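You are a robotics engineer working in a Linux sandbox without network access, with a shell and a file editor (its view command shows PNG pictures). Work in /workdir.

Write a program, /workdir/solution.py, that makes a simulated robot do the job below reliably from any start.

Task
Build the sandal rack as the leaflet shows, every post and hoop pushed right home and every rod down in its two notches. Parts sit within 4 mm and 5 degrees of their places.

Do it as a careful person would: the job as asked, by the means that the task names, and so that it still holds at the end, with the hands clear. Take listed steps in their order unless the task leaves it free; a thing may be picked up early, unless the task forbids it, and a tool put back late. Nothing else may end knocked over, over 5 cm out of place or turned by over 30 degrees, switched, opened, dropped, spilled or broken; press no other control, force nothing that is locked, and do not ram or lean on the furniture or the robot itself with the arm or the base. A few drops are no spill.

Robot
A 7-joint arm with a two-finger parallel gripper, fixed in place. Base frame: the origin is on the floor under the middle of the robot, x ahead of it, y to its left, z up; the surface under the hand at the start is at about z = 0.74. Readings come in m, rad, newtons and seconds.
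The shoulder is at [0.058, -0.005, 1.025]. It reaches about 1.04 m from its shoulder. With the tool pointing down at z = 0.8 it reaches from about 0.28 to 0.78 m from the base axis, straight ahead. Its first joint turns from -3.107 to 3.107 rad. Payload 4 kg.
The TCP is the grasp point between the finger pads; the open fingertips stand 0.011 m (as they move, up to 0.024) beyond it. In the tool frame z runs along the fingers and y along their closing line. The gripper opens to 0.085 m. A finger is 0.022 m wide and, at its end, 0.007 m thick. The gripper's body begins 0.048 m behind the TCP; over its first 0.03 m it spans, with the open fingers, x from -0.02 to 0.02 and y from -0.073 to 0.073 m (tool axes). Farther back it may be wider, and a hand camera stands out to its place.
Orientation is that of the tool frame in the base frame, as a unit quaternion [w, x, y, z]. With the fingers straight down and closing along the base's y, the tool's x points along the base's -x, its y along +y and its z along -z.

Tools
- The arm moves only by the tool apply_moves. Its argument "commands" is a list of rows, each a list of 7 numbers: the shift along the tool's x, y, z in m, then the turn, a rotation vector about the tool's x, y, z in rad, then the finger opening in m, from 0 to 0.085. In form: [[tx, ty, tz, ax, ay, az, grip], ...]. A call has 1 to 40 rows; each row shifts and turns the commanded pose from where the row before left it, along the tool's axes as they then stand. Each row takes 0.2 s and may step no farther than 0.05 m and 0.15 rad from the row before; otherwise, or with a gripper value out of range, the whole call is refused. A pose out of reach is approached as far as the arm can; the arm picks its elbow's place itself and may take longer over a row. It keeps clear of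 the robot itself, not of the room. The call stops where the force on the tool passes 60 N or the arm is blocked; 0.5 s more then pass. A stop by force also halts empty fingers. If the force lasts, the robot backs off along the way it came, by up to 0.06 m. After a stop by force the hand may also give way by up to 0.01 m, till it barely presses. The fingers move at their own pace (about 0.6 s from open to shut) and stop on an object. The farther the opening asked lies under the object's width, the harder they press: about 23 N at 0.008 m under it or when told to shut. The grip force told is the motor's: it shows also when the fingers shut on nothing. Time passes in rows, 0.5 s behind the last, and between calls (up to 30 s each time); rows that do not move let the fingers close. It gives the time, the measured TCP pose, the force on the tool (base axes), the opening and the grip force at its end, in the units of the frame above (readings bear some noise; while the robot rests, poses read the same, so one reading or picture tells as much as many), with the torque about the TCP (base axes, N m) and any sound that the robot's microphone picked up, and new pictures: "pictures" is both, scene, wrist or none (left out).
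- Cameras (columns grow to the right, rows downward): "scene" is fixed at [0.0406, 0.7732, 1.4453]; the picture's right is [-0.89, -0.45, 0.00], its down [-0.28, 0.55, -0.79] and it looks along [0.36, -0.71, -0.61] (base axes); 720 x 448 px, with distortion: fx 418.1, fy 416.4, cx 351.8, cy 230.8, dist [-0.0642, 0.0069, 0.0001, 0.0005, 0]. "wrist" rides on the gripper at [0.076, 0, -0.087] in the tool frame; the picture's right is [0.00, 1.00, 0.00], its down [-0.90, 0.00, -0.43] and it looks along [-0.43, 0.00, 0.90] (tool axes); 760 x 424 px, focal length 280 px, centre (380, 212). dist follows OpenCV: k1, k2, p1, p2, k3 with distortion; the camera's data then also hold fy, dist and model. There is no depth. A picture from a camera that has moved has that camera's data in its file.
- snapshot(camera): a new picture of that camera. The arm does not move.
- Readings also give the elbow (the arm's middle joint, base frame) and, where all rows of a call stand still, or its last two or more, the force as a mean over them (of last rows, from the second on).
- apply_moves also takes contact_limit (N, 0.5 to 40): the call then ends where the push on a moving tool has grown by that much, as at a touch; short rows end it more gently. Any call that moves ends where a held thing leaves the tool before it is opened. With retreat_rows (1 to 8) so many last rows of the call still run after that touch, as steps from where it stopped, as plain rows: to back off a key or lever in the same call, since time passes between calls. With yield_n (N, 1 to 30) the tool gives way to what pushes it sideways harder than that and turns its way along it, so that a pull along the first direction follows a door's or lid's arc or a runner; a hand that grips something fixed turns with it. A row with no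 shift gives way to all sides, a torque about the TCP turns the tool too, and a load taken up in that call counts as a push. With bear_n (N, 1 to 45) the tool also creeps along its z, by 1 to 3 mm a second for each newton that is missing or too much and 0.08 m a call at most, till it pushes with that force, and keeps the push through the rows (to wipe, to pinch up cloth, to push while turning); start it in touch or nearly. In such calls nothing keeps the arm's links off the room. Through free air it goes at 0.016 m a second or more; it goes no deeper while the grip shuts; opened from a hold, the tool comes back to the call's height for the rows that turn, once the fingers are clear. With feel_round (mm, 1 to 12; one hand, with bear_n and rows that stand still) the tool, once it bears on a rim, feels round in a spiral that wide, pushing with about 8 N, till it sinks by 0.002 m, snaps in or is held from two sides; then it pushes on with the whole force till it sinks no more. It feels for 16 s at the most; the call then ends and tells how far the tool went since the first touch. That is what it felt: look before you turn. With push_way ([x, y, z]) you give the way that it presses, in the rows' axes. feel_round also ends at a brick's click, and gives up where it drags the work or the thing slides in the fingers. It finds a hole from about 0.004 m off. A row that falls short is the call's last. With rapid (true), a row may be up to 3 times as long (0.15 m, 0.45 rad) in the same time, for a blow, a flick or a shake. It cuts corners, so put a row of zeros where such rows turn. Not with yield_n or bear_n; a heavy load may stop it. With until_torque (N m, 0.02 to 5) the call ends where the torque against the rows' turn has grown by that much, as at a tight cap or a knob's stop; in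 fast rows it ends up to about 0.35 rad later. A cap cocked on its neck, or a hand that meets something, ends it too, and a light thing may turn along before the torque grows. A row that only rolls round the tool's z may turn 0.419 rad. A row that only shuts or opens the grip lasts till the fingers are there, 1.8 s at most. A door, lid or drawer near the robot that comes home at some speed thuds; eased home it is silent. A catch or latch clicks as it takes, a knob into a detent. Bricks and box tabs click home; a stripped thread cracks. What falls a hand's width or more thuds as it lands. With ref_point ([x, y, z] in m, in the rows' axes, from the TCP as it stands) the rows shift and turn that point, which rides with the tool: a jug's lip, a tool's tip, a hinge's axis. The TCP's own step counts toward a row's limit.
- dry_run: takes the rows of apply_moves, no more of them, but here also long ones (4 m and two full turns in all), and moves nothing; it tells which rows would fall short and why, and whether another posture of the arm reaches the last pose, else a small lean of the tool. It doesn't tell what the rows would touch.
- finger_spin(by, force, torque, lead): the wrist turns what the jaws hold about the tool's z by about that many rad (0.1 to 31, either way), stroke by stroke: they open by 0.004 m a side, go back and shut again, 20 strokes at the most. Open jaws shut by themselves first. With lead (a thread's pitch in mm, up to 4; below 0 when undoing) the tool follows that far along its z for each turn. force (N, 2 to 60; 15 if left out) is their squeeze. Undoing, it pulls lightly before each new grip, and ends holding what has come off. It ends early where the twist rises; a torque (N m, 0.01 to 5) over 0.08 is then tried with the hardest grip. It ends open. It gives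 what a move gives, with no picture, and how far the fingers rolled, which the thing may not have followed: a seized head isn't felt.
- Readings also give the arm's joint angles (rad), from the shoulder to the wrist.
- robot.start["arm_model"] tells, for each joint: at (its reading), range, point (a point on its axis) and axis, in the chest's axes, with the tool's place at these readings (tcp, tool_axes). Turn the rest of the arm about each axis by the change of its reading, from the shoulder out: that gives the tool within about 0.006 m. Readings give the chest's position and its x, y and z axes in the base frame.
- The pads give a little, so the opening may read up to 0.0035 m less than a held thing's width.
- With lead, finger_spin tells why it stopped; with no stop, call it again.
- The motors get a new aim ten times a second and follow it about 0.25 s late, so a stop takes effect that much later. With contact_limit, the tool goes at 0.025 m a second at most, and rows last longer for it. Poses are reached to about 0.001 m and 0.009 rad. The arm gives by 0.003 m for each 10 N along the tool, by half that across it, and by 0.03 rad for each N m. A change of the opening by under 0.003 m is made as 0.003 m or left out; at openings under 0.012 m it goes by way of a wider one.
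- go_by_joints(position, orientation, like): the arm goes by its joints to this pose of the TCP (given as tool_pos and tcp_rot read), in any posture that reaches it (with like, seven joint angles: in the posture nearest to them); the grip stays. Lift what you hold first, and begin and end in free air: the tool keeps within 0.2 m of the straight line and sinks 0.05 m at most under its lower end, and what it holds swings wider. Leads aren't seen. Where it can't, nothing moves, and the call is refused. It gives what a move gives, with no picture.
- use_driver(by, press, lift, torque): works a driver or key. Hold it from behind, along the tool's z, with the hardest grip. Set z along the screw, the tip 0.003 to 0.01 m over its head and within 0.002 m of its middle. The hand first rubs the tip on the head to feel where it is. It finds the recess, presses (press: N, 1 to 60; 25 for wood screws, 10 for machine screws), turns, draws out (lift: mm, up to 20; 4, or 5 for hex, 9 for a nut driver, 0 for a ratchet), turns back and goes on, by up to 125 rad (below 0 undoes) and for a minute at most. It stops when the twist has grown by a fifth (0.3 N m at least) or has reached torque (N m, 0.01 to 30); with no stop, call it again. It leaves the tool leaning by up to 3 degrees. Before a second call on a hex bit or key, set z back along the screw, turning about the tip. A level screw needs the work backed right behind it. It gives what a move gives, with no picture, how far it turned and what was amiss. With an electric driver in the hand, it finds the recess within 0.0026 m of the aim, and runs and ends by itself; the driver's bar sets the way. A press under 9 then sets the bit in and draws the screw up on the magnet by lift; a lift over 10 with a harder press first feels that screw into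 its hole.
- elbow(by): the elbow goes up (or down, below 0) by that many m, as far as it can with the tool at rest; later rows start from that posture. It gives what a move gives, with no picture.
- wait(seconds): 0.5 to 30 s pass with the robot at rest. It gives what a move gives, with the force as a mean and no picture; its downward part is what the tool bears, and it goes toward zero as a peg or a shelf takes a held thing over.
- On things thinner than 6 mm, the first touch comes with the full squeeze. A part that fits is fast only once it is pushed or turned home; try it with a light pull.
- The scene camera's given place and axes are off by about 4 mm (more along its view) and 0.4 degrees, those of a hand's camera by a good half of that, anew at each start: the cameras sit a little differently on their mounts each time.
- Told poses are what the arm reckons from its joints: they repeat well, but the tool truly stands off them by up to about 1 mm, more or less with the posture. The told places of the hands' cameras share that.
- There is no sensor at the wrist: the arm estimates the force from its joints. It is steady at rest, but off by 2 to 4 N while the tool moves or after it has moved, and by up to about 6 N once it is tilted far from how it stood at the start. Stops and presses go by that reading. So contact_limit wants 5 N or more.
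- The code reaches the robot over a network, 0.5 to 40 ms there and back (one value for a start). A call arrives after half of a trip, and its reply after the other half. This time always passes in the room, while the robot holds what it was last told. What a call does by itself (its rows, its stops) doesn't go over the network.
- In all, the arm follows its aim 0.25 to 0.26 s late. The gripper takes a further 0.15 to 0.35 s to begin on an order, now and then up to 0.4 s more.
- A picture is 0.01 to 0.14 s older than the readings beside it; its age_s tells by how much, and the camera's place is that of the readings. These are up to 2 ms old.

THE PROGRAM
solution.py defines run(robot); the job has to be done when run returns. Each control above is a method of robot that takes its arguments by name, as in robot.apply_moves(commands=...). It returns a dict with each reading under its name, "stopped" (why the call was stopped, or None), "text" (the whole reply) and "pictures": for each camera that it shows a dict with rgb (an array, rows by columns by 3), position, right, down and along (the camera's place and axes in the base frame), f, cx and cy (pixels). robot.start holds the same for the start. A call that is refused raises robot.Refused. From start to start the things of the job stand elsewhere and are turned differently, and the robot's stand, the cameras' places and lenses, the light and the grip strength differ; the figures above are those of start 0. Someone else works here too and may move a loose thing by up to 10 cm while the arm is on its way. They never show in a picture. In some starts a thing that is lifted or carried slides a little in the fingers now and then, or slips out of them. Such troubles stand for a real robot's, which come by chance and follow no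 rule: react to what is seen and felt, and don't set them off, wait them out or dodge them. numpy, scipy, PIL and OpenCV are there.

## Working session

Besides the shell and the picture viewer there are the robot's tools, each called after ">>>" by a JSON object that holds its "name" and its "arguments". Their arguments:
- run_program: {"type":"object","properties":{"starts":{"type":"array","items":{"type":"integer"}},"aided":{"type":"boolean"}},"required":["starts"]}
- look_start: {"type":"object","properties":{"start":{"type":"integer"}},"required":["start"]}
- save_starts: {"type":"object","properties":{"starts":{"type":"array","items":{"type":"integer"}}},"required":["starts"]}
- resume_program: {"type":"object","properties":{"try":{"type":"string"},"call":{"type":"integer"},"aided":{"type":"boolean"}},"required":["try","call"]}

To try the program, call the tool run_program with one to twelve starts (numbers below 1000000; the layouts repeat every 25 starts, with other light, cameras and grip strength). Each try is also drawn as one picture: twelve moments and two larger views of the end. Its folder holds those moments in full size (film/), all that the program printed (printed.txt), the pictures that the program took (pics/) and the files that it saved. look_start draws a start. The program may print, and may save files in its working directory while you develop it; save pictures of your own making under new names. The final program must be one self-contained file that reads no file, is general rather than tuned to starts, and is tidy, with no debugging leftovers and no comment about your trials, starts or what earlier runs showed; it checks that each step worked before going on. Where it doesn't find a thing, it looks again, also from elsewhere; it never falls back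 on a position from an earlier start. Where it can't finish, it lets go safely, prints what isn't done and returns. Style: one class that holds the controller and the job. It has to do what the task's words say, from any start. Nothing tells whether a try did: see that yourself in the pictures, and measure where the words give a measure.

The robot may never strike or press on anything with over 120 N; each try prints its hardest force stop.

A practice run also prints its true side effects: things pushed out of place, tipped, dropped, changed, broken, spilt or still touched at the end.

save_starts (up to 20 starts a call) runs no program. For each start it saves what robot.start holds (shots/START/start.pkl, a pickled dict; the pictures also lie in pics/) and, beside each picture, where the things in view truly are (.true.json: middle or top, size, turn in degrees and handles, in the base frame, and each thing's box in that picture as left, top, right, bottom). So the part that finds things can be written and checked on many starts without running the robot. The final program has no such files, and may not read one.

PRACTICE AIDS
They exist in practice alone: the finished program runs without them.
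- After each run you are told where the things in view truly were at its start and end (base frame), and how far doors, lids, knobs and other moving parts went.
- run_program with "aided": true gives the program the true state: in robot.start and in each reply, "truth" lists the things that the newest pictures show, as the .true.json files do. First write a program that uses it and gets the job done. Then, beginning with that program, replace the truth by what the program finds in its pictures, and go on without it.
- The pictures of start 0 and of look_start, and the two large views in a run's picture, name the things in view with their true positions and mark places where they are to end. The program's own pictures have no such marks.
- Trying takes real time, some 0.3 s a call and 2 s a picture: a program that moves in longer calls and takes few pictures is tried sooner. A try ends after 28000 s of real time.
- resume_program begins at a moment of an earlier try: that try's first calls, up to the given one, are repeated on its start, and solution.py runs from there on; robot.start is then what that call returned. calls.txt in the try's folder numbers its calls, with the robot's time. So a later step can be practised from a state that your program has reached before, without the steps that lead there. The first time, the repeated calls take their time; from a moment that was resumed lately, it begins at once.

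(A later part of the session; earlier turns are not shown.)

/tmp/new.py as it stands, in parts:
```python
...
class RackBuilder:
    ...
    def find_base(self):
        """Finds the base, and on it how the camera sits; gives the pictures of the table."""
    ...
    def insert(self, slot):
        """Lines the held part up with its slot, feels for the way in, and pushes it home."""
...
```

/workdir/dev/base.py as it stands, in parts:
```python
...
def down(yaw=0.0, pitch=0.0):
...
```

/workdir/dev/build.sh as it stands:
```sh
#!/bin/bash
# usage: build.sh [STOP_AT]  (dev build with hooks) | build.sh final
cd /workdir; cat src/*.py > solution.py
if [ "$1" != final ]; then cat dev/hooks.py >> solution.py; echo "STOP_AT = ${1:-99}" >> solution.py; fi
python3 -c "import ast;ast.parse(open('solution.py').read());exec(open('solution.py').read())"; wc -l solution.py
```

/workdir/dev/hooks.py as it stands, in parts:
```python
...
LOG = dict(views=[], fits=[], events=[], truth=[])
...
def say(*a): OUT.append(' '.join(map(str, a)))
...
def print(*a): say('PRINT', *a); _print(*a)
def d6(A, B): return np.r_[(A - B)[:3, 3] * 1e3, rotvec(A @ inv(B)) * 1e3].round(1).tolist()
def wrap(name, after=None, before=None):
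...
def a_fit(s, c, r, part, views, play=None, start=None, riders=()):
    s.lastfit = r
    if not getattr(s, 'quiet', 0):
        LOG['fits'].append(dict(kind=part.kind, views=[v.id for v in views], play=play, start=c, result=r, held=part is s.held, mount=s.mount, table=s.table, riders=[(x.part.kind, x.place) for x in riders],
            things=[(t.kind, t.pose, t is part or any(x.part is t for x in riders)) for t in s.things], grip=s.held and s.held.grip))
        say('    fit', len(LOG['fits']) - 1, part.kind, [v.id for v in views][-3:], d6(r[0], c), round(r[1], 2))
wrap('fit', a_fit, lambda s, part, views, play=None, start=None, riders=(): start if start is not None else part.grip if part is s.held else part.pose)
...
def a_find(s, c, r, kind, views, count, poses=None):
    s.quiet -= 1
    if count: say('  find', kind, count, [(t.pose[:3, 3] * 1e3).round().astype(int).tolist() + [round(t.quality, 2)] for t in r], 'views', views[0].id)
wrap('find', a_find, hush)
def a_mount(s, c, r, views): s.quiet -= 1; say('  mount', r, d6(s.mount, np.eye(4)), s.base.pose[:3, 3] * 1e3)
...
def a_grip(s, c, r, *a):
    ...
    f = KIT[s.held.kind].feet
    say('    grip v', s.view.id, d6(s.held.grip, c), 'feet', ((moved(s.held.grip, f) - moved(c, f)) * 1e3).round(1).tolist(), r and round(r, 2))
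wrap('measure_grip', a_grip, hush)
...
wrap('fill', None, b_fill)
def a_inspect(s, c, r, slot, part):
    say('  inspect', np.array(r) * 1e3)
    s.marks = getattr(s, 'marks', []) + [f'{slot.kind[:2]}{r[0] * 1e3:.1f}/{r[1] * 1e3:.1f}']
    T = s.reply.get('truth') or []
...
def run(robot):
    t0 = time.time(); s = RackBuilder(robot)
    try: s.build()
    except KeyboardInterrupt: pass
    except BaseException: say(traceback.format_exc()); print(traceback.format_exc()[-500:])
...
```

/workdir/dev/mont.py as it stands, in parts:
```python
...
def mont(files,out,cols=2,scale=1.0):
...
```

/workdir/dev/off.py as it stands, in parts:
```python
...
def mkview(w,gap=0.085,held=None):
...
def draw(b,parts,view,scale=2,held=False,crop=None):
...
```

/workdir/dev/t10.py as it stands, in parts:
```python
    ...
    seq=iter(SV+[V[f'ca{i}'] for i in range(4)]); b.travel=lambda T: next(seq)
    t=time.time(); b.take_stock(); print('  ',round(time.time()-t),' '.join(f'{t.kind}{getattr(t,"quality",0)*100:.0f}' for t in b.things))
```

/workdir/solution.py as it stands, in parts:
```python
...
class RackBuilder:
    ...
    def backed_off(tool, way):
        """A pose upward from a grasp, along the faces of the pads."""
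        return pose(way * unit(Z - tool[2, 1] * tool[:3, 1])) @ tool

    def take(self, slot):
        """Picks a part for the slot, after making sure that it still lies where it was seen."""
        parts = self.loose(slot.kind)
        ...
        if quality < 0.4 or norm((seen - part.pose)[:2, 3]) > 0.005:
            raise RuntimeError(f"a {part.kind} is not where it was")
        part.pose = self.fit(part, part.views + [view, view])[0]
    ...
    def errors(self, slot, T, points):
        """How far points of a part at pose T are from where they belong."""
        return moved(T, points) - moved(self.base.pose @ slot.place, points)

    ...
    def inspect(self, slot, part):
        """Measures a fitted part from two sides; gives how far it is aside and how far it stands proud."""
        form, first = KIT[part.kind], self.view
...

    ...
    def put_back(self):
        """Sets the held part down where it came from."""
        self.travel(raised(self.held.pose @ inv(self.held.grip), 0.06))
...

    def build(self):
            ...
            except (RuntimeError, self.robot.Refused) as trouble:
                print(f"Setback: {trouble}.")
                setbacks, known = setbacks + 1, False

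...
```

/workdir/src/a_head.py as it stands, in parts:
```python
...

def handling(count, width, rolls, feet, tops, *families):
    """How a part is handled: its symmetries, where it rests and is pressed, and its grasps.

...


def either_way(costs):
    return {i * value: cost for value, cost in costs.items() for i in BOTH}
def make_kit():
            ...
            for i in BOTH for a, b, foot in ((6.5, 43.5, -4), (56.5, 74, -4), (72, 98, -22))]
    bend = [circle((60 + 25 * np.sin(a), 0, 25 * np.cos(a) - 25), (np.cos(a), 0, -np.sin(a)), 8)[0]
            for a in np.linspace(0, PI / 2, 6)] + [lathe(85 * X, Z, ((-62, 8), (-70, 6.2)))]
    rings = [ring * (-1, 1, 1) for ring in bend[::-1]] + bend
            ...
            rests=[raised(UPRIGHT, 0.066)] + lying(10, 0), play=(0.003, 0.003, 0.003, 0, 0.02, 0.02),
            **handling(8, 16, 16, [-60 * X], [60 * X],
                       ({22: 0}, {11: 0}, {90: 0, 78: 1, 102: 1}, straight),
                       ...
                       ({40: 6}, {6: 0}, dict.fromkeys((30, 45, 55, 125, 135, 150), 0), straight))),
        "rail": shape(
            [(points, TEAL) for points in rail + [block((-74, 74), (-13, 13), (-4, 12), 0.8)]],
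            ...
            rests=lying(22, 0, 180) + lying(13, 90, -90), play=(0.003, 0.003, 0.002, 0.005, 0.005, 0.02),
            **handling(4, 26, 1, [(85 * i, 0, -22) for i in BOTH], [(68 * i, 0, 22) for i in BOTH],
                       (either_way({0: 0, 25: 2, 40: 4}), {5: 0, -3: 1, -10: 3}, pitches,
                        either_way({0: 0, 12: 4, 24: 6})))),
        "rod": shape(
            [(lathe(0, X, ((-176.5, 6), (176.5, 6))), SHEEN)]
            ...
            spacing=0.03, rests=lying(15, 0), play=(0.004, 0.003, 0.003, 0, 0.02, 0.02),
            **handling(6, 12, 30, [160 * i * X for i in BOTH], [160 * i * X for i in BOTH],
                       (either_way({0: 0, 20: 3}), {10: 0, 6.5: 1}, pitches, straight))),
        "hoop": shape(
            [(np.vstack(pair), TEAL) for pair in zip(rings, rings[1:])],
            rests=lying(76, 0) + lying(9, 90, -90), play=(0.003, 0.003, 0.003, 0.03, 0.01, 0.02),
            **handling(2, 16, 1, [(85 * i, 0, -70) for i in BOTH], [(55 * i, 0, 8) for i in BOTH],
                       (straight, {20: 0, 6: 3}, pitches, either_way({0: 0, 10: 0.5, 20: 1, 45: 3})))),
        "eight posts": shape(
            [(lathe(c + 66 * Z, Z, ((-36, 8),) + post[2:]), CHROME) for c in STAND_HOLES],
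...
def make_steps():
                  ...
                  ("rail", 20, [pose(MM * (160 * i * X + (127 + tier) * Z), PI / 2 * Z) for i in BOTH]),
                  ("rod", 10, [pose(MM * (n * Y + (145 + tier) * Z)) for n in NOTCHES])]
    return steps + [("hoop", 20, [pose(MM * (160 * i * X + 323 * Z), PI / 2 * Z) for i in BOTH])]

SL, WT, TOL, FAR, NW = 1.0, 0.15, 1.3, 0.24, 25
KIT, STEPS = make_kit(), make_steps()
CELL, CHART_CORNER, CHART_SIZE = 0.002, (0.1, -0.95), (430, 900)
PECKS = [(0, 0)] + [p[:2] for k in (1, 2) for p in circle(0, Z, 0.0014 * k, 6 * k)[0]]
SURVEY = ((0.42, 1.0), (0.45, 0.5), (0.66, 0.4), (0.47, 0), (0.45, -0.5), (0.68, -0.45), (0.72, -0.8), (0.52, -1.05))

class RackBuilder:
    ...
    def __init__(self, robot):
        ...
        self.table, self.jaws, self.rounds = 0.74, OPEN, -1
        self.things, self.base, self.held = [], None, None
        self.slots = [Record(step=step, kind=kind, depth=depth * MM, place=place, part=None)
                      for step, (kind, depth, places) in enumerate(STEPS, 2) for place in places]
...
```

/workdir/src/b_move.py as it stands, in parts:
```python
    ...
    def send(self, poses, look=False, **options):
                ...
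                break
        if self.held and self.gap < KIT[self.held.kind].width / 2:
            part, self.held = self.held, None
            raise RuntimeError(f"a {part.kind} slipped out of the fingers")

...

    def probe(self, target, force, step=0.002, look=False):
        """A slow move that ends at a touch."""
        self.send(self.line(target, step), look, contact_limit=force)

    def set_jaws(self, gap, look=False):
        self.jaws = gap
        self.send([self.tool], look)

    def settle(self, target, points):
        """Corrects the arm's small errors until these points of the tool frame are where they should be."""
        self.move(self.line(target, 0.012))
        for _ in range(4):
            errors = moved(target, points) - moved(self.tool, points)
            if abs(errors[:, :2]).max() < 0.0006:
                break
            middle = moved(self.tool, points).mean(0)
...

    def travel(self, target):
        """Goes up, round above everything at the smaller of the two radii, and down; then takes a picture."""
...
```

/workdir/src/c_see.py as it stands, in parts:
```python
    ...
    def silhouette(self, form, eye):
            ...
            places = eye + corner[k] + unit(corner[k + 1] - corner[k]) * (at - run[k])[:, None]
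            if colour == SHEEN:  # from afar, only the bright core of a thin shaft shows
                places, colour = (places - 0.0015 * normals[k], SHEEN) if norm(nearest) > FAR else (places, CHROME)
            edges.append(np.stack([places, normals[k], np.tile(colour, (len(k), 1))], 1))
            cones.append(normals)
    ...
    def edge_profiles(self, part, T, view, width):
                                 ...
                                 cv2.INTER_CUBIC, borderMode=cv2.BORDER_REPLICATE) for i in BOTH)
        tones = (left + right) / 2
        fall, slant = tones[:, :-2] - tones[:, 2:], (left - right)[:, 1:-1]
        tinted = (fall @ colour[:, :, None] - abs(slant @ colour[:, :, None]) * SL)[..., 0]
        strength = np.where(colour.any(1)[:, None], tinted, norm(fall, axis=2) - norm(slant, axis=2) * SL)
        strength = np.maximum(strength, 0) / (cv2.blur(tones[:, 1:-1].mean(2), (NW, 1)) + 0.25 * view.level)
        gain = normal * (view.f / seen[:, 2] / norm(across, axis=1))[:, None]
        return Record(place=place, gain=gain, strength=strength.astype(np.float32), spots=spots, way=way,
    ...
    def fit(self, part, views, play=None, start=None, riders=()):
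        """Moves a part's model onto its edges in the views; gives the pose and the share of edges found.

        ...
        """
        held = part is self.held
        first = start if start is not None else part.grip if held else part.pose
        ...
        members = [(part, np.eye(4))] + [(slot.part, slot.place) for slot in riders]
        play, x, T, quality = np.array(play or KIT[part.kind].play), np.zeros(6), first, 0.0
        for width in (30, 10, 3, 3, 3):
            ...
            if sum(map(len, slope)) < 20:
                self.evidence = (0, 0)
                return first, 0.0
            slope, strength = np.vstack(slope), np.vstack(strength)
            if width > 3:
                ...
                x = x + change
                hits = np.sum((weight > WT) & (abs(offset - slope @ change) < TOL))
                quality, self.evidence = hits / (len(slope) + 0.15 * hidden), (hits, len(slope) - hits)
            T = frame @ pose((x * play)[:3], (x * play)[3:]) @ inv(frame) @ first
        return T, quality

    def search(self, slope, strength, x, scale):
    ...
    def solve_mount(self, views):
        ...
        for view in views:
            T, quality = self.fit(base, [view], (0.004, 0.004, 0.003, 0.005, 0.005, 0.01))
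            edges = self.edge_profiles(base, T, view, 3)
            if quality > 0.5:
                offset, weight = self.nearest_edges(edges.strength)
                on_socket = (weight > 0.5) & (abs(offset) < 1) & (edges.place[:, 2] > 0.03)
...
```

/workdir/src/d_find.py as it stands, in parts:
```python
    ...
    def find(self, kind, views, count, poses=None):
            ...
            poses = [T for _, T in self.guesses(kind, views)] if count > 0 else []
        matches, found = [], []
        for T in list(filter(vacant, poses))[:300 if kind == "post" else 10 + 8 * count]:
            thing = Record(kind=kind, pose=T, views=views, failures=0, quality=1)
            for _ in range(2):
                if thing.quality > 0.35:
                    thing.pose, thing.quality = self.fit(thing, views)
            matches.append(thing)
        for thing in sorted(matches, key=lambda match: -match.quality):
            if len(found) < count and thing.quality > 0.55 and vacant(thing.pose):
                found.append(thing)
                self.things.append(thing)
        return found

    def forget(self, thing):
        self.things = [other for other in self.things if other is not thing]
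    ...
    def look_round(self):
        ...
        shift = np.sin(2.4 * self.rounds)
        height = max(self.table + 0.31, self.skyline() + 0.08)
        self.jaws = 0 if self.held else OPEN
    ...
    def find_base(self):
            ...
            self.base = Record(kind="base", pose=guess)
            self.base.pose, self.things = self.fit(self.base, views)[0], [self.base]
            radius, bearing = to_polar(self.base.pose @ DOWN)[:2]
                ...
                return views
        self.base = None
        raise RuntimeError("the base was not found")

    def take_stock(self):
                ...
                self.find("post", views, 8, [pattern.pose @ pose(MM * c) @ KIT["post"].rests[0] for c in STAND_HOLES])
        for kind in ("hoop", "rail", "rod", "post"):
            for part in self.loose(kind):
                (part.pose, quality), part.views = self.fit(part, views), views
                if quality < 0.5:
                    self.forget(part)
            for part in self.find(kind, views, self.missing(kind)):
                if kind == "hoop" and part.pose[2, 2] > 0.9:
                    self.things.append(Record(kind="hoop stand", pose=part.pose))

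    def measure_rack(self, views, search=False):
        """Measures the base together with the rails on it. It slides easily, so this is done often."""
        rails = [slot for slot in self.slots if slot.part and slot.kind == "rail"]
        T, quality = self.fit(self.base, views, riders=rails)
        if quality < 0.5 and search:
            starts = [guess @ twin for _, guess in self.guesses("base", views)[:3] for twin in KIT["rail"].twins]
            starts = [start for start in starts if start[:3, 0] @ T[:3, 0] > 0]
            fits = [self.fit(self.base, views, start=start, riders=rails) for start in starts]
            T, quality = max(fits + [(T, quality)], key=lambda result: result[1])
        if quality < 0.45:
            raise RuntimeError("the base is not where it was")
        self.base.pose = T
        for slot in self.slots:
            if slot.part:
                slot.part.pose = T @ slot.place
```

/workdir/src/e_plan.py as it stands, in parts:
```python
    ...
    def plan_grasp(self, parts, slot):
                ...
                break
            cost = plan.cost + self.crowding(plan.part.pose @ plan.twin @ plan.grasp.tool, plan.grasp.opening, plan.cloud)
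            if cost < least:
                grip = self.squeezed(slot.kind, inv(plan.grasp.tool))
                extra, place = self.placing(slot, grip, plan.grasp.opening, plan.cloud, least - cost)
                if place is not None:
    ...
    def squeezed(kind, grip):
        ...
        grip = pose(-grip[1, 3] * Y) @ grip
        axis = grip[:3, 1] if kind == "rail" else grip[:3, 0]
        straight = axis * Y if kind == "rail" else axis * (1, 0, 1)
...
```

```bash
cd /workdir/dev; python3 - <<'EOF'
import json,collections
N=collections.Counter()
for st in range(25):
    TT={}
    for c in('scene','wrist'):
        for t in json.load(open(f'/workdir/shots/{st}/pics/000_{c}.true.json'))['things']: TT[(t['name'],tuple(t['centre']))]=t
    N.update(t['name'] for t in TT.values())
    print(st,[(t['centre'][:2],t['yaw']) for t in TT.values() if t['name']=='rack base'],end=' ')
print(N)
EOF
python3 - <<'EOF'
import cv2,sys
sys.path.insert(0,'/workdir/dev')
from mont import mont
mont([cv2.imread(f'/workdir/shots/{s}/pics/000_scene.png') for s in (3,23,16,8)],'/workdir/pics/a.png',2)
EOF
```

```text
0 [([0.52, -0.15], -83.0)] 1 [([0.483, -0.064], -97.0)] 2 [([0.489, -0.085], -72.0)] 3 [([0.537, -0.11], -83.0)] 4 [([0.458, -0.058], 94.0)] 5 [([0.42, -0.029], 13.0)] 6 [([0.505, -0.081], -101.0)] 7 [([0.474, 0.02], 1.0)] 8 [([0.468, -0.114], -87.0)] 9 [([0.484, -0.128], -90.0)] 10 [([0.49, -0.077], -101.0)] 11 [([0.398, -0.167], 87.0)] 12 [([0.472, -0.082], 177.0)] 13 [([0.502, -0.068], -87.0)] 14 [([0.506, -0.103], -81.0)] 15 [([0.488, -0.065], -97.0)] 16 [([0.459, -0.028], 7.0)] 17 [([0.465, -0.138], -86.0)] 18 [([0.471, 0.026], -79.0)] 19 [([0.49, -0.123], -96.0)] 20 [([0.457, -0.009], -90.0)] 21 [([0.414, -0.12], -97.0)] 22 [([0.489, -0.086], -84.0)] 23 [([0.447, -0.04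], -177.0)] 24 [([0.498, -0.016], 91.0)] Counter({'short post': 193, 'side rail': 99, 'shelf rod': 83, 'rack base': 25})
```

View /workdir/pics/a.png

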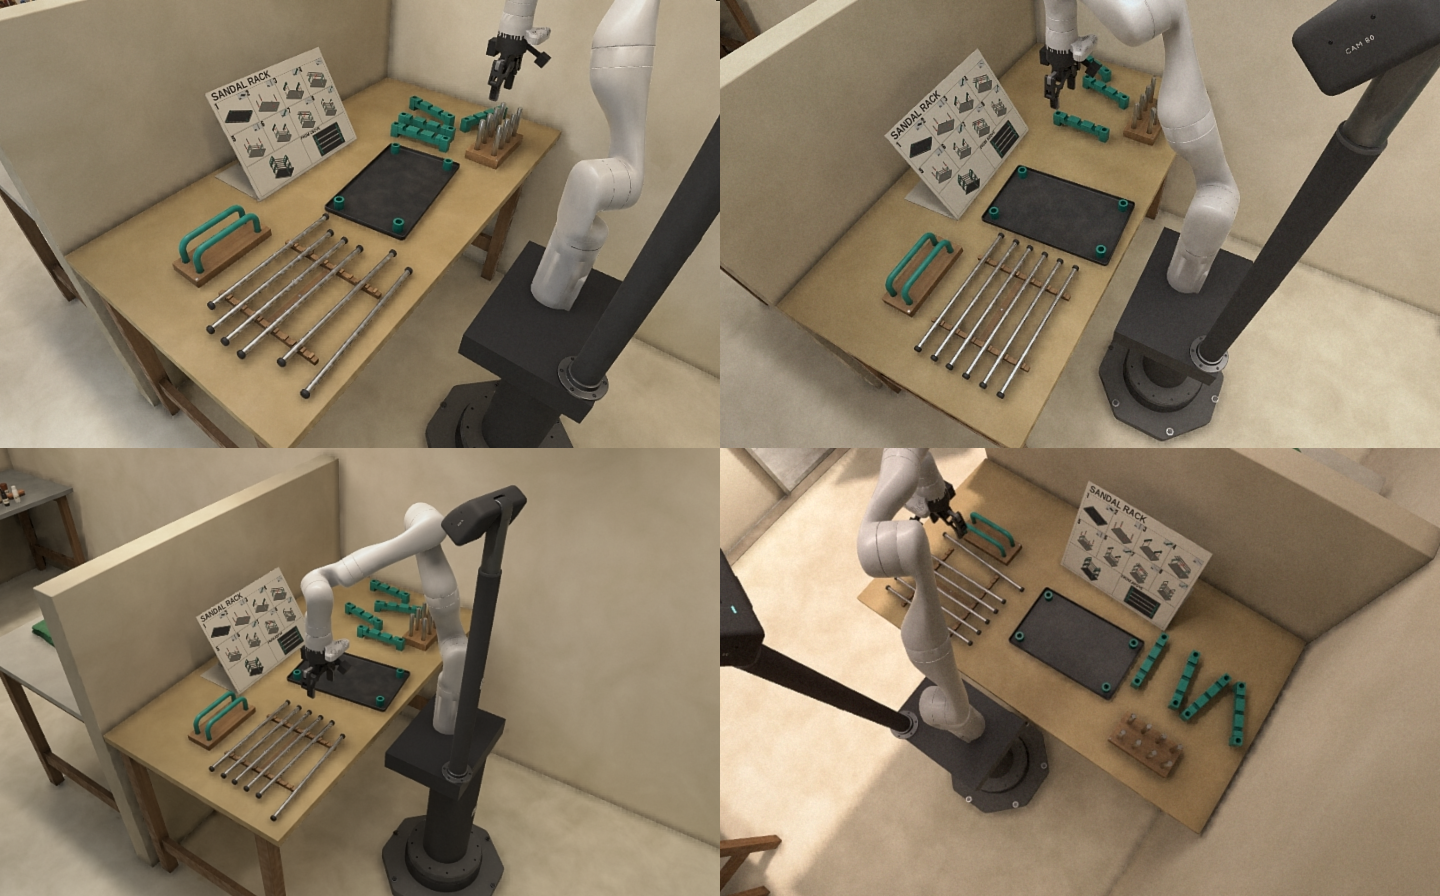

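```bash
cd /workdir; cp -r src /tmp/src_v1; python3 - <<'EOF'
import re
def sub(p,a,b,n=1):
    s=open(p).read(); assert s.count(a)>=1,(p,a); open(p,'w').write(s.replace(a,b))
def between(p,a,b,new):
    s=open(p).read(); i=s.index(a); j=s.index(b,i) if b else len(s); open(p,'w').write(s[:i]+new+s[j:])
p='src/a_head.py'
between(p,'def handling(','def either_way','''def grasps(width, places, bites, pitches, rolls, frame=pose(), slack=20):
    """Grasps across a frame's x axis. The tables give a cost for each place along that axis, for how
    far the fingertips go past it, and for the hand's pitch along it and its roll across it."""
    found = []
    for choice in product(places.items(), bites.items(), pitches.items(), rolls.items()):
        (along, bite, pitch, roll), costs = zip(*choice)
        pitch = np.radians(pitch)
        tips = pose(MM * (along * X + np.sign(np.cos(pitch)) * (11 * abs(np.sin(pitch)) - bite) * Z))
        hand = pose(turn=np.radians(roll) * X) @ pose(turn=pitch * Y) @ DOWN @ pose(-tip_reach(width * MM) * Z)
        found.append(Record(tool=frame @ tips @ hand, cost=sum(costs), width=width * MM,
                            opening=(width + slack + abs(roll)) * MM, release=(width + slack) * MM))
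    return found


def handling(count, rolls, feet, tops, *families):
    """How a part is handled: its symmetries, where it is seated and pressed, and its grasps."""
    twins = [pose(turn=flip * Z) @ pose(turn=2 * PI * k / rolls * X) for flip in (0, PI) for k in range(rolls)]
    return dict(count=count, twins=twins, feet=np.array(feet) * MM, tops=np.array(tops) * MM, grasps=sum(families, []))


''')
between(p,'            **handling(8, 16,','        "rail": shape(','''            **handling(8, 16, [-60 * X], [60 * X],
                       grasps(16, {22: 0}, {11: 0}, {90: 0, 78: 1, 102: 1}, straight),
                       grasps(16, {26: 2}, {17: 0}, dict.fromkeys((54, 66, 114, 126), 0), straight),
                       grasps(16, {40: 6}, {6: 0}, dict.fromkeys((30, 45, 55, 125, 135, 150), 0), straight))),
''')
between(p,'            **handling(4, 26,','        "rod": shape(','''            **handling(4, 1, [(85 * i, 0, -22) for i in BOTH], [(68 * i, 0, 22) for i in BOTH],
                       grasps(26, either_way({0: 0, 25: 2, 40: 4}), {5: 0, -3: 1, -10: 3}, pitches,
                              either_way({0: 0, 12: 4, 24: 6})),
                       grasps(37, {0: 9}, {8: 0}, pitches, straight, pose((0.025, 0, 0.022), PI / 2 * Z), 5.5))),
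''')
between(p,'            **handling(6, 12,','        "hoop": shape(','''            **handling(6, 30, [160 * i * X for i in BOTH], [160 * i * X for i in BOTH],
                       grasps(12, either_way({0: 0, 20: 3}), {13: 0, 10: 0.5, 6.5: 1}, pitches, straight))),
''')
between(p,'            **handling(2, 16,','        "eight posts"','''            **handling(2, 1, [(85 * i, 0, -70) for i in BOTH], [(55 * i, 0, 8) for i in BOTH],
                       grasps(16, straight, {20: 0, 6: 3}, pitches, either_way({0: 0, 10: 0.5, 20: 1, 45: 3})))),
''')
sub(p,'-np.sin(a)), 8)[0]','-np.sin(a)), 7.8)[0]'); sub(p,'((-62, 8), (-70, 6.2))','((-62, 7.8), (-70, 6.2))')
sub(p,'("rod", 10, [pose(MM * (n * Y + (145 + tier) * Z))','("rod", 11, [pose(MM * (n * Y + (144 + tier) * Z))')
sub(p,'SL, WT, TOL, FAR, NW = 1.0, 0.15, 1.3, 0.24, 25\n','')
sub(p,'PECKS = [(0, 0)] + [p[:2] for k in (1, 2) for p in circle(0, Z, 0.0014 * k, 6 * k)[0]]\n','''PECKS_ROUND = [0 * X, 0 * X] + [p for k in (1, 2) for p in circle(0, Z, 0.0014 * k, 6 * k)[0]]
PECKS_ALONG = [k * 0.003 * X for k in (0, 0, 1, -1, 2, -2, 3, -3)]
''')
sub(p,'self.things, self.base, self.held = [], None, None','self.things, self.base, self.held, self.grasp = [], None, None, None')
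sub(p,'place=place, part=None)','place=place, part=None, sure=True)')

p='src/b_move.py'
sub(p,'''        if self.held and self.gap < KIT[self.held.kind].width / 2:
            part, self.held = self.held, None
''','''        if self.held and self.gap < self.grasp.width / 2:
            part, self.held = self.held, None
            self.things.append(part)
''')
between(p,'    def probe(','    def set_jaws','''    def probe(self, target, force, step=0.002, look=False):
        """A slow move that ends at a touch; tells whether it got there. The force is noisy, so it tries twice."""
        for _ in range(2):
            self.send(self.line(target, step), look, contact_limit=force)
            if not self.stopped:
                break
        return norm((self.tool - target)[:3, 3]) < (0.003 if self.stopped else 0.012)

''')
sub(p,'''        self.move(self.line(target, 0.012))
        for _ in range(4):
            errors = moved(target, points) - moved(self.tool, points)
            if abs(errors[:, :2]).max() < 0.0006:
''','''        self.probe(target, 6, 0.003)
        for _ in range(4):
            errors = moved(target, points) - moved(self.tool, points)
            if self.stopped or abs(errors[:, :2]).max() < 0.0006:
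''')
between(p,'    def travel(',None,'''    def clear_height(self, poses):
        """How high the TCP must be for the hand and its load, turned like these poses, to pass over everything."""
        corners = np.vstack([block(*box.T) for box in hand_boxes(self.gap)])
        if self.held:
            corners = np.vstack([corners, moved(self.held.grip, KIT[self.held.kind].skin)])
        return self.skyline() + 0.04 - min((corners @ T[2, :3]).min() for T in poses)

    def travel(self, target):
        """Goes up, round above everything at the smaller of the two radii, and gently down; gives a picture."""
        start, end = to_polar(self.tool), to_polar(target)
        height = max(self.clear_height([from_polar(*q) for q in np.linspace(start, end, 5)]), min(start[2], end[2]))
        stops = np.array((start, start, start, end, end))
        stops[1:, 2], stops[2:4, 0] = height, min(start[0], end[0])
        stops[[1, 4], 2] = np.maximum(height, (start[2], end[2]))
        poses = [within_reach(from_polar(*q)) for a, b in zip(stops, stops[1:]) for q in np.linspace(a, b, 120)]
        path = [self.tool]
        for T in poses:
            step = inv(path[-1]) @ T
            if norm(step[:3, 3]) > 0.03 or norm(rotvec(step)) > 0.09:
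                path.append(T)
        arrived = height < end[2] + 0.003
        self.move(path[1:] + poses[-1:], look=arrived)
        sag = posture(self.tool)[0][2] - self.elbow[2]
        if sag > 0.015:
            self.read(self.robot.elbow(by=float(sag)))
        if (sag > 0.015 or not arrived) and not self.probe(within_reach(target), 10, 0.02, look=True):
            raise RuntimeError("something is in the hand's way")
        return self.view

    def rise(self):
        height = self.clear_height([self.tool]) + 0.04 - self.tool[2, 3]
        if height > 0:
            self.send(self.line(within_reach(raised(self.tool, height)), 0.015))

    def unfold(self):
        """Brings the arm into the elbow-up posture in which its wrist can turn far either way."""
        self.rise()
        bearing = float(to_polar(self.tool)[1])
        T = from_polar(0.45, bearing, max(1.1, self.tool[2, 3]))
        orientation = np.roll(Rotation.from_matrix(T[:3, :3]).as_quat(), 1)
        self.read(self.robot.go_by_joints(position=T[:3, 3].tolist(), orientation=orientation.tolist(),
                                          like=[bearing, 0.4, 0, 1.2, 0, 1.5, 0]))
''')

p='src/c_see.py'
between(p,'            if colour == SHEEN:','            edges.append(np.stack','''            if colour == SHEEN and norm(nearest) > 0.24:  # from afar, only a shaft's bright core shows
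                places = places - 0.0015 * normals[k]
            elif colour == SHEEN:
                colour = CHROME
''')
between(p,'        tones = (left + right) / 2','        gain = normal *','''        tones = (left + right) / 2
        fall, slant = tones[:, :-2] - tones[:, 2:], (left - right)[:, 1:-1]
        tinted = (fall @ colour[:, :, None] - abs(slant @ colour[:, :, None]))[..., 0]
        strength = np.where(colour.any(1)[:, None], tinted, norm(fall, axis=2) - norm(slant, axis=2))
        strength = np.maximum(strength, 0) / (cv2.blur(tones[:, 1:-1].mean(2), (25, 1)) + 0.25 * view.level)
''')
between(p,'        """Moves a part\'s model onto','        held = part is self.held','''        """Moves a part's model onto its edges in the views.

        play is how far it may be off along and about its own axes. For the held part, the pose and the
        play are in the tool frame. riders are slots whose parts move with it and lend it their edges.
        Gives the pose, the share of edge points found, and as evidence those found less those missed.
        """
''')
sub(p,'play, x, T, quality = np.array(play or KIT[part.kind].play), np.zeros(6), first, 0.0','play, x, T = np.array(play or KIT[part.kind].play), np.zeros(6), first')
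sub(p,'''                self.evidence = (0, 0)
                return first, 0.0
''','''                return Record(pose=first, share=0.0, evidence=0)
''')
between(p,'                hits = np.sum(','            T = frame @ pose','''                hits = np.sum((weight > 0.15) & (abs(offset - slope @ change) < 1.3))
''')
sub(p,'        return T, quality\n','        return Record(pose=T, share=hits / (len(slope) + 0.15 * hidden), evidence=2 * hits - len(slope))\n')
sub(p,'''            T, quality = self.fit(base, [view], (0.004, 0.004, 0.003, 0.005, 0.005, 0.01))
            edges = self.edge_profiles(base, T, view, 3)
            if quality > 0.5:
''','''            match = self.fit(base, [view], (0.004, 0.004, 0.003, 0.005, 0.005, 0.01))
            edges = self.edge_profiles(base, match.pose, view, 3)
            if edges and match.share > 0.5:
''')

p='src/d_find.py'
between(p,'        matches, found = [], []\n','    def forget','''        matches, found = [], []
        for T in list(filter(vacant, poses))[:300 if kind == "post" else 10 + 8 * count]:
            match = self.fit(Record(kind=kind, pose=T), views)
            if match.share > 0.3:
                matches.append(self.fit(Record(kind=kind, pose=match.pose), views))
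        for match in sorted(matches, key=lambda m: -m.share):
            if len(found) < count and match.share > 0.55 and match.evidence > 30 and vacant(match.pose):
                found.append(Record(kind=kind, pose=match.pose, views=views, failures=0))
                self.things.append(found[-1])
        return found

''')
sub(p,'height = max(self.table + 0.31, self.skyline() + 0.08)','height = max(self.table + 0.31, self.skyline() + 0.08) + (0.11 if self.held else 0)')
sub(p,'self.fit(self.base, views)[0], [self.base]','self.fit(self.base, views).pose, [self.base]')
sub(p,'''        self.base = None
        raise''','''        self.base, self.things = None, []
        raise''')
between(p,'        for kind in ("hoop", "rail", "rod", "post"):',None,'''        for kind in ("hoop", "rail", "rod", "post"):
            self.count_parts(kind, views)

    def count_parts(self, kind, views):
        """Accounts for all parts of a kind. If one too many lies about, it has come out of the rack."""
        for part in self.loose(kind):
            match = self.fit(part, views)
            part.pose, part.views = match.pose, views
            if match.share < 0.5:
                self.forget(part)
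        fitted = [(self.fit(slot.part, views).share, slot) for slot in self.slots if slot.part and slot.kind == kind]
        unseen = [slot for share, slot in sorted(fitted, key=lambda item: -item[0]) if share < 0.4]
        for part in self.find(kind, views, self.missing(kind) + len(unseen)):
            if kind == "hoop" and part.pose[2, 2] > 0.9:
                self.things.append(Record(kind="hoop stand", pose=part.pose))
        while self.missing(kind) < 0:
            slot = unseen.pop()
            self.forget(slot.part)
            slot.part = None

    def measure_rack(self, views, search=False):
        """Measures the base together with the rails on it. It slides easily, so this is done often."""
        rails = [slot for slot in self.slots if slot.part and slot.kind == "rail"]
        matches = [self.fit(self.base, views, riders=rails)]
        if matches[0].share < 0.5 and search:
            for (_, guess), flip in product(self.guesses("base", views)[:3], (0, PI)):
                start = guess @ pose(turn=flip * Z)
                if start[:3, 0] @ self.base.pose[:3, 0] > 0:
                    rough = self.fit(self.base, views, (0.01, 0.01, 0, 0, 0, 0.05), start, rails)
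                    matches.append(self.fit(self.base, views, start=rough.pose, riders=rails))
        match = max(matches, key=lambda m: m.share)
        if match.share < 0.35:
            raise RuntimeError("the base is not where it was")
        self.base.pose = match.pose
        for slot in self.slots:
            if slot.part:
                slot.part.pose = match.pose @ slot.place
''')

p='src/e_plan.py'
sub(p,'''            cost = plan.cost + self.crowding(plan.part.pose @ plan.twin @ plan.grasp.tool, plan.grasp.opening, plan.cloud)
''','''            tool = plan.part.pose @ plan.twin @ plan.grasp.tool
            cost = plan.cost + self.crowding(tool, plan.grasp.opening, plan.cloud)
''')
sub(p,'self.placing(slot, grip, plan.grasp.opening,','self.placing(slot, grip, plan.grasp.release,')
sub(p,'axis = grip[:3, 1] if kind == "rail" else grip[:3, 0]','axis = grip[:3, abs(grip[1, :3]).argmax()] if kind == "rail" else grip[:3, 0]')
EOF
cat > src/f_job.py <<'EOF'

    # ---------------------------------------------------------------- taking a part

    @staticmethod
    def backed_off(tool, way):
        """A pose upward from a grasp, along the faces of the pads."""
        return pose(way * unit(Z - tool[2, 1] * tool[:3, 1])) @ tool

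    def take(self, slot):
        """Picks a part for the slot, after making sure that it still lies where it was seen."""
        parts = self.loose(slot.kind)
        in_the_way = [p for p in parts if (abs((inv(self.base.pose) @ p.pose)[:2, 3]) < (0.19, 0.115)).all()]
        plan = self.plan_grasp(in_the_way or parts, slot)
        part, self.grasp, self.jaws = plan.part, plan.grasp, plan.grasp.opening
        part.pose = part.pose @ plan.twin
        part.failures += 1
        view = self.travel(self.backed_off(part.pose @ self.grasp.tool, 0.07))
        seen = self.fit(part, [view], tuple(np.array(KIT[part.kind].play) / 3))
        if seen.share < 0.5 - 0.1 * min(part.failures, 3) or norm((seen.pose - part.pose)[:2, 3]) > 0.005:
            raise RuntimeError(f"a {part.kind} is not where it was")
        part.pose = self.fit(part, part.views + [view, view]).pose
        self.close_on(part)
        self.probe(raised(self.tool, 0.04), 30, 0.005, look=True)
        if abs(self.gap - self.grasp.width) > 0.004:
            self.probe(raised(self.tool, -0.04), 8, 0.005)
            self.let_go()
            raise RuntimeError(f"a {part.kind} sat askew in the fingers")
        part.grip = self.fit(part, [self.view], (0, 0.001, 0, 0.007, 0, 0)).pose

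    def close_on(self, part):
        """Lowers the fingers round a part and shuts them; backs away if they don't get it."""
        target = part.pose @ self.grasp.tool
        if self.grasp.opening < self.grasp.width + 0.01:
            self.settle(self.backed_off(target, 0.03), [tip_reach(self.gap) * Z])
        if self.probe(target, 8, 0.005):
            if self.stopped:
                self.move([raised(self.tool, 0.003)])
            self.set_jaws(0)
            if self.gap > self.grasp.width - 0.004:
                part.grip, self.held = self.squeezed(part.kind, inv(self.tool) @ part.pose), part
                return self.forget(part)
            self.set_jaws(self.grasp.opening)
        self.move(self.line(self.backed_off(self.tool, 0.06), 0.015))
        raise RuntimeError(f"the fingers did not get round a {part.kind}")

    def measure_grip(self):
        """Finds a held rail or hoop in the last picture: it may have slid or swung between the pads.

        Chrome parts mirror too much of what is round them for this; their slide is found by touch.
        """
        part = self.held
        if KIT[part.kind].solids[0][1] != TEAL:
            return
        best = self.fit(part, [self.view], (0.0003, 0.0003, 0.0005, 0.003, 0.004, 0.002))
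        best.evidence += 25
        for slide, swung in product((-0.008, 0, 0.008, 0.016, 0.024), (-0.2, 0, 0.2)):
            start = pose(-slide * self.tool[2, :3] * (1, 0, 1), swung * Y) @ part.grip
            match = self.fit(part, [self.view], (0.002, 0.0005, 0.003, 0.01, 0.06, 0.004), start)
            if match.evidence > max(best.evidence, 0):
                best = match
        part.grip = best.pose

    def let_go(self):
        part, self.held = self.held, None
        part.pose = self.tool @ part.grip
        self.things.append(part)
        self.set_jaws(self.grasp.release)
        self.move(self.line(self.backed_off(self.tool, 0.06), 0.015), look=True)
        return part

    def put_back(self):
        """Sets the held part down where it came from."""
        part = self.held
        self.travel(raised(part.pose @ inv(part.grip), 0.07))
        self.measure_grip()
        self.settle(raised(part.pose @ inv(part.grip), 0.03), moved(part.grip, KIT[part.kind].feet))
        self.probe(raised(self.tool, -0.036), 6, 0.003)
        self.let_go()

    # ---------------------------------------------------------------- fitting a part

    def errors(self, slot, T, points):
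        """How far points of a part at pose T are from where they belong."""
        return moved(T, points) - moved(self.base.pose @ slot.place, points)

    def heights(self, slot):
        """How far the feet of the held part are above their seats."""
        return self.errors(slot, self.tool @ self.held.grip, KIT[slot.kind].feet)[:, 2]

    def tool_over(self, slot, height, offset=0):
        return self.base.pose @ pose(height * Z + offset) @ slot.place @ inv(self.held.grip)

    def line_up(self, slot):
        """Brings the held part over its slot, and measures both on the way down."""
        _, place = self.placing(slot, self.held.grip, self.grasp.release, self.obstacles())
        if place is None:
            raise RuntimeError(f"the {slot.kind} is held in a way in which it can't be fitted")
        slot.place = place
        above = self.tool_over(slot, slot.depth + 0.045)
        beyond_camera = max(abs(moved(self.held.grip, KIT[slot.kind].feet)[:, 0]).max() - 0.08, 0)
        views = [self.travel(pose(beyond_camera * unit(above[:3, 0] * (1, 1, 0))) @ above)]
        self.measure_grip()
        self.measure_rack(views)
        self.move(self.line(self.tool_over(slot, slot.depth + 0.04), 0.015))
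        self.probe(self.tool_over(slot, slot.depth + 0.012), 6, 0.004, look=True)
        self.measure_grip()
        self.measure_rack(views + [self.view])

    def peck(self, slot, offset):
        """One try at the way in; tells whether the part went in and came to a stop on its seat."""
        self.settle(self.tool_over(slot, slot.depth + 0.003, offset), moved(self.held.grip, KIT[slot.kind].feet))
        self.probe(raised(self.tool, -0.011), 5, look=slot.kind in ("rail", "hoop"))
        self.measure_grip()
        if self.heights(slot).max() > slot.depth - 0.004:
            return False
        seat = raised(self.tool, -self.heights(slot).mean())
        self.probe(raised(seat, -0.008), 6 if slot.kind == "rod" else 12, 0.003, look=slot.kind in ("rail", "hoop"))
        borne = self.stopped or self.tool[2, 3] > seat[2, 3] - 0.0055
        self.measure_grip()
        return borne and self.heights(slot).max() < 0.35 * slot.depth

    def feel_rim(self, slot):
        """Sets the held part lightly on the rim beside its slot, to learn how far down it hangs."""
        self.probe(raised(self.tool, slot.depth + 0.004), 20, 0.005)
        self.move(self.line(self.tool_over(slot, self.heights(slot).mean(), 0.012 * Y), 0.006))
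        if self.probe(self.tool_over(slot, slot.depth - 0.025, 0.012 * Y), 5):
            raise RuntimeError(f"no rim was felt under a {slot.kind}")
        sag = self.heights(slot).mean() - slot.depth
        self.held.grip = inv(self.tool) @ raised(self.tool @ self.held.grip, -sag)

    def insert(self, slot):
        """Feels for the way into the slot, at places ever farther from where it was seen."""
        for count, offset in enumerate(PECKS_ALONG if slot.kind == "rod" else PECKS_ROUND):
            if self.peck(slot, offset):
                return
            if count % 7 == 0:
                self.feel_rim(slot)
            self.probe(raised(self.tool, 0.008 + max(slot.depth - self.heights(slot).min(), 0)), 20, 0.005, look=True)
            self.measure_grip()
            self.measure_rack([self.view])
        raise RuntimeError(f"a {slot.kind} would not go in")

    def inspect(self, slot, part):
        """Measures a fitted part from two sides; gives how far it is aside and how far it stands proud."""
        tops, first = KIT[part.kind].tops, self.view
        radius, bearing, height = to_polar(pose(moved(self.base.pose @ slot.place, tops).mean(0)) @ DOWN)[:3]
        spin = to_polar(self.tool)[5]
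        part.views = [first, self.travel(from_polar(radius, bearing, height + 0.1, spin=spin - np.sign(spin) * PI / 2))]
        self.measure_rack(part.views)
        starts = [raised(self.base.pose @ slot.place, share * slot.depth) for share in (0, 0.5, 1)]
        match = max((self.fit(part, part.views, start=start) for start in starts), key=lambda m: m.evidence)
        if match.share < 0.5:
            return np.inf, np.inf
        part.pose = match.pose
        errors = self.errors(slot, part.pose, tops)
        return norm(errors[:, :2].mean(0)), errors[:, 2].max()

    def press(self, part, hand):
        """Pushes on the top of a part with the shut fingertips, the hand turned as given."""
        self.jaws = 0
        fingertip = moved(hand, (-0.011 * np.clip(20 * hand[2, 0], -1, 1), 0, tip_reach(0)))
        for top in moved(part.pose, KIT[part.kind].tops):
            touch = pose(top - fingertip) @ hand
            self.travel(raised(touch, 0.01))
            self.probe(raised(touch, -0.03), 35)
            self.move(self.line(raised(self.tool, 0.04), 0.015), look=True)

    def fill(self, slot):
        """Takes a part, fits it and checks it. One that sits wrong counts as loose, and is taken again."""
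        if not self.held:
            self.take(slot)
        self.line_up(slot)
        self.insert(slot)
        hand = self.tool
        part = self.let_go()
        aside, proud = self.inspect(slot, part)
        if proud > 0.002 and aside < 0.004 and part.kind != "rod":
            self.press(part, hand)
            aside, proud = self.inspect(slot, part)
        slot.sure = aside < 0.0038 and proud < 0.003
        if not slot.sure and part.failures < 3:
            raise RuntimeError(f"a {part.kind} does not sit right")
        slot.part = part

    # ---------------------------------------------------------------- the job

    def build(self):
        """Fills slot after slot. At the start, after a setback and at the end it looks at everything anew."""
        setbacks, known = 0, False
        for _ in range(3 * len(self.slots)):
            try:
                if not self.base or setbacks > 1:
                    self.unfold()
                if self.held and setbacks > 1:
                    self.put_back()
                if not known:
                    self.take_stock()
                slot = next((slot for slot in self.slots if not slot.part), None)
                if not slot:
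                    return
                self.fill(slot)
                setbacks, known = 0, not all(slot.part for slot in self.slots)
            except (RuntimeError, self.robot.Refused) as trouble:
                print(f"Setback: {trouble}.")
                setbacks, known = setbacks + 1, False
                if setbacks > 6:
                    return

    def finish(self):
        """Leaves the hand empty and clear of everything, and tells what is not done."""
        for step in (self.put_back, self.set_down, self.rise):
            try:
                if self.held or step == self.rise:
                    step()
            except (RuntimeError, self.robot.Refused) as trouble:
                print(f"Setback: {trouble}.")
        for slot in self.slots:
            if not slot.part or not slot.sure:
                print(f"Not {'confirmed' if slot.part else 'done'}: a {slot.kind} of step {slot.step}.")
        if all(slot.part and slot.sure for slot in self.slots):
            print("The rack is built.")

    def set_down(self):
        """Lowers the held part onto whatever is under it."""
        self.probe(raised(self.tool, self.table - self.tool[2, 3]), 6, 0.004)
        self.let_go()
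EOF
cat > src/z_tail.py <<'EOF'


def run(robot):
    builder = RackBuilder(robot)
    try:
        builder.build()
    finally:
        builder.finish()
EOF
python3 - <<'EOF'
def sub(p,a,b,n=1):
    s=open(p).read(); assert s.count(a)>=1,(p,a); open(p,'w').write(s.replace(a,b))
p='/workdir/dev/hooks.py'
sub(p,"    s.lastfit = r\n","    ev = r.evidence; r = (r.pose, r.share); s.allfits = getattr(s, 'allfits', {}); s.allfits[r[0].tobytes()] = (round(r[1], 2), int(ev))\n")
sub(p,"d6(r[0], c), round(r[1], 2))","d6(r[0], c), round(r[1], 2), ev)")
sub(p,"[round(t.quality, 2)]","[float(x) for x in s.allfits[t.pose.tobytes()]]")
sub(p,"""    s.quiet -= 1
    LOG['events']""","""    s.quiet -= 1
    if s.held.kind in ('post', 'rod'): return
    LOG['events']""")
sub(p,"r and round(r, 2))","*s.allfits[s.held.grip.tobytes()])")
sub(p,"def a_inspect(","""def a_peck(s, c, r, slot, offset):
    say('  peck', offset * 1e3, s.heights(slot) * 1e3, bool(r)); s.pecks = getattr(s, 'pecks', 0) + (not r)
wrap('peck', a_peck)
def a_rim(s, c, r, slot): say('  rim', d6(s.held.grip, c))
wrap('feel_rim', a_rim, lambda s, slot: s.held.grip)
def a_inspect(""")
sub(p,"""{r[1] * 1e3:.1f}']""","""{r[1] * 1e3:.1f}' + (f'[{s.pecks}]' if s.pecks else '')]; s.pecks = 0""")
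sub(p,"    try: s.build()\n","    try: s.build(); s.finish()\n")
p='/workdir/dev/t10.py'
s=open(p).read(); s=s[:s.index("    t=time.time(); b.take_stock()")]+"""    F={}; f0=b.fit
    def fit(*a,**k): r=f0(*a,**k); F[r.pose.tobytes()]=f'{r.share*100:.0f}/{r.evidence}'; return r
    b.fit=fit
    t=time.time(); b.take_stock(); print('  ',round(time.time()-t),' '.join(f'{t.kind[:2]}{F.get(t.pose.tobytes())}' for t in b.things))
"""; open(p,'w').write(s)
EOF
dev/build.sh; cd dev; python3 t10.py; python3 t9.py | cut -c1-250
```

```text
1122 solution.py
14 [0.73, 0.39, 0.33, 0.31]
   31 baNone po73/830 po81/158 po76/134 po78/99 po75/86 po67/77 po65/76 po64/55 po63/50 ho86/780 ho83/702 ho86/780 ho83/702 ra92/854 ra91/1021 ra89/972 ra82/362 ro81/338 ro80/280 ro78/247 ro75/164 ro66/130 ro65/95
17 [0.88, 0.45, 0.42, 0.41]
   35 baNone po84/1015 po90/137 po92/139 po88/127 po87/86 po88/125 po86/101 po80/118 po79/130 ho87/856 ho86/819 ho87/856 ho86/819 ra96/972 ra92/942 ra91/1108 ra88/352 ro81/343 ro78/181 ro77/199 ro76/226 ro73/148 ro71/79
18 [0.92, 0.57, 0.41, 0.37]
   42 baNone po80/979 po84/188 po83/170 po83/108 po81/79 po76/99 po78/94 po73/89 po68/52 ho87/505 ho86/521 ho87/505 ho86/521 ra95/1246 ra90/1066 ra87/757 ra84/772 ro87/331 ro84/282 ro83/280 ro81/147 ro80/244 ro74/176
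21 [0.82, 0.52, 0.37, 0.37]
   36 baNone po81/984 po89/127 po90/148 po87/126 po83/88 po83/110 po67/64 po80/102 po81/117 ho87/857 ho87/840 ho87/857 ho87/840 ra95/1070 ra92/797 ra90/1026 ra86/625 ro84/364 ro76/170 ro74/195 ro74/151 ro73/102
523 [0.87, 0.39, 0.39, 0.39]
   33 baNone po77/1025 po88/185 po83/188 po79/99 po78/102 po77/112 po69/81 po66/72 po69/72 ho86/813 ho86/833 ho86/813 ho86/833 ra94/937 ra93/501 ra90/1028 ra82/450 ro82/345 ro82/364 ro78/259 ro75/161 ro71/134 ro70/161
1011 [0.83, 0.5, 0.37, 0.36]
   32 baNone po75/801 po83/133 po83/110 po79/126 po79/98 po78/92 po72/79 po73/55 po67/60 ho87/919 ho86/873 ho87/919 ho86/873 ra91/1086 ra91/847 ra91/581 ra89/1068 ro77/161 ro75/202 ro73/218 ro73/162 ro72/139 ro59/42
0 3s rail[g6.0 s1.3 c0.0 p0.0 tilt24/0 w[-0.   1.5 -0.7]]
1 3s rail[g6.0 s0.8 c0.0 p0.0 tilt24/0 w[-0.   1.3 -0.4]]
2 3s rail[g4.4 s1.1 c0.0 p0.8 tilt27/24 w[ 0.4  1.  -1.2]]
3 3s
4 3s
5 3s rail[g6.0 s1.0 c0.0 p0.2 tilt24/0 w[-0.   1.3  1.4]]
6 3s rail[g2.6 s1.5 c0.0 p1.8 tilt36/36 w[ 0.7  0.5 -1.1]]
7 3s rail[g6.2 s0.8 c0.0 p0.5 tilt27/12 w[ 0.2  1.5 -1.7]]
8 4s rail[g4.0 s0.2 c2.6 p0.0 tilt12/0 w[0.  1.2 0.1]] rail[g6.0 s1.0 c0.0 p0.0 tilt24/0 w[-0.   1.3 -0.6]]
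9 3s rail[g6.0 s0.7 c0.0 p0.0 tilt24/0 w[-0.   1.3 -0.6]]
10 3s
11 3s rail[g6.4 s1.9 c0.0 p0.5 tilt33/24 w[-0.   0.7  0.1]]
12 3s rail[g2.4 s1.2 c0.0 p1.0 tilt24/24 w[-0.4  1.5  1.8]] rail[g0.8 s3.6 c0.0 p2.3 tilt48/48 w[0.5 1.6 0.5]]
13 3s rail[g10.6 s2.9 c0.0 p2.1 tilt42/36 w[0.8 0.7 1.7]]
14 3s
15 3s rail[g4.4 s1.6 c0.0 p0.5 tilt27/24 w[-0.1  1.8 -0.3]]
16 5s post[g2.0 s4.1 c0.0 p1.1 tilt54/36 w[0.  1.6 0. ]] post[g2.0 s4.1 c0.0 p1.6 tilt54/36 w[-0.6  1.6 -1.1]] post[g2.0 s4.1 c0.0 p1.6 tilt54/36 w[0.5 1.8 0.9]] rail[g0.6 s2.2 c0.0 p1.6 tilt36/36 w[0.6 1.7 1.1]]
17 3s
18 4s
19 4s post[g2.0 s4.1 c0.0 p1.2 tilt54/36 w[-0.1  1.9 -0.1]] post[g2.0 s3.8 c0.0 p1.8 tilt54/36 w[-0.7  0.5  1.1]] rail[g0.6 s2.2 c0.0 p1.8 tilt36/36 w[-0.5  0.4  0.8]] rail[g4.6 s2.0 c0.0 p1.9 tilt38/36 w[ 0.8  0.6 -1.3]]
20 4s rail[g0.6 s2.0 c0.0 p1.2 tilt36/36 w[-0.2  1.7 -0.3]] rail[g0.6 s2.3 c0.0 p1.9 tilt36/36 w[-0.7  0.5  1.2]] rail[g3.0 s0.1 c2.6 p0.0 tilt0/0 w[-0.   1.3 -0.4]]
21 3s rail[g0.6 s2.0 c0.2 p1.2 tilt36/36 w[0.1 1.9 0.2]] rail[g4.0 s0.0 c0.8 p0.0 tilt0/0 w[-0.   1.2 -0.6]]
22 3s rail[g0.6 s1.7 c0.0 p1.9 tilt36/36 w[ 0.8  0.7 -1.4]]
23 5s post[g2.0 s4.1 c1.1 p1.1 tilt54/36 w[0.  1.6 0. ]] post[g2.0 s4.1 c1.1 p1.2 tilt54/36 w[-0.1  1.6 -0.1]] rail[g0.8 s3.3 c0.0 p2.9 tilt48/48 w[ 0.7  1.8 -2.1]] rail[g0.6 s2.2 c0.0 p1.3 tilt36/36 w[0.4 1.5 0.6]]
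24 4s
```

```bash
cd /workdir; cd dev; cat > t18.py <<'EOF'
from off import *
ims=[]
for st in (21,1011):
    L=pickle.load(open(f'/workdir/runs/009_start{st}/log.pkl','rb'))
    b=RackBuilder(Record(start=L['start']))
    V={k:mkview(o['pictures']['wrist']) for k,o in L.items()}; SV=[V[f'sv{i}'] for i in range(8)]
    seq=iter(SV+[V[f'ca{i}'] for i in range(4)]); b.travel=lambda T: next(seq)
    b.find_base()
    TT={tuple(t['centre']):t for o in L.values() for t in o.get('truth',[]) if t['name']=='shelf rod'}
    G=b.guesses('rod',SV); res=[]
    for t in TT.values():
        k,T=truepose(t); p=Record(kind=k,pose=T); m=b.fit(p,SV); i=min(range(len(G)),key=lambda i:norm(((inv(T)@G[i][1])[:3,3])*(0.2,1,1)))
        print(st,t['centre'],round(m.share,2),m.evidence,(inv(T)@m.pose)[:3,3]*1e3,'guess',i,(inv(T)@G[i][1])[:3,3]*1e3); res.append((m.share,p,m.pose))
    _,p,T=min(res,key=lambda r:r[0])
    ims+=[draw(b,[(p,T)],v,2,crop=(700,400)) for v in SV[:2]]
mont(ims,'/workdir/pics/a.png',2)
EOF
python3 t18.py
```

```text
21 [0.221, 0.215, 0.749] 0.53 21 [ 0.63  1.35 -0.11] guess 15 [-9.   -1.    7.22]
21 [0.29, 0.291, 0.758] 0.73 102 [ 0.76 -1.37 -1.65] guess 1 [-5.    0.17 -1.78]
21 [0.358, 0.29, 0.758] 0.75 157 [ 0.04  0.01 -0.41] guess 2 [-4.    0.   -1.78]
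1011 [0.223, 0.235, 0.749] 0.6 46 [ 0.62 -0.36 -0.13] guess 12 [-4.87  1.52  6.25]
1011 [0.313, 0.24, 0.758] 0.72 137 [-0.43 -0.57 -1.9 ] guess 0 [-4.   -1.   -2.75]
1011 [0.358, 0.24, 0.758] 0.71 130 [-0.47 -0.52 -2.33] guess 3 [-4.    0.   -2.75]
```

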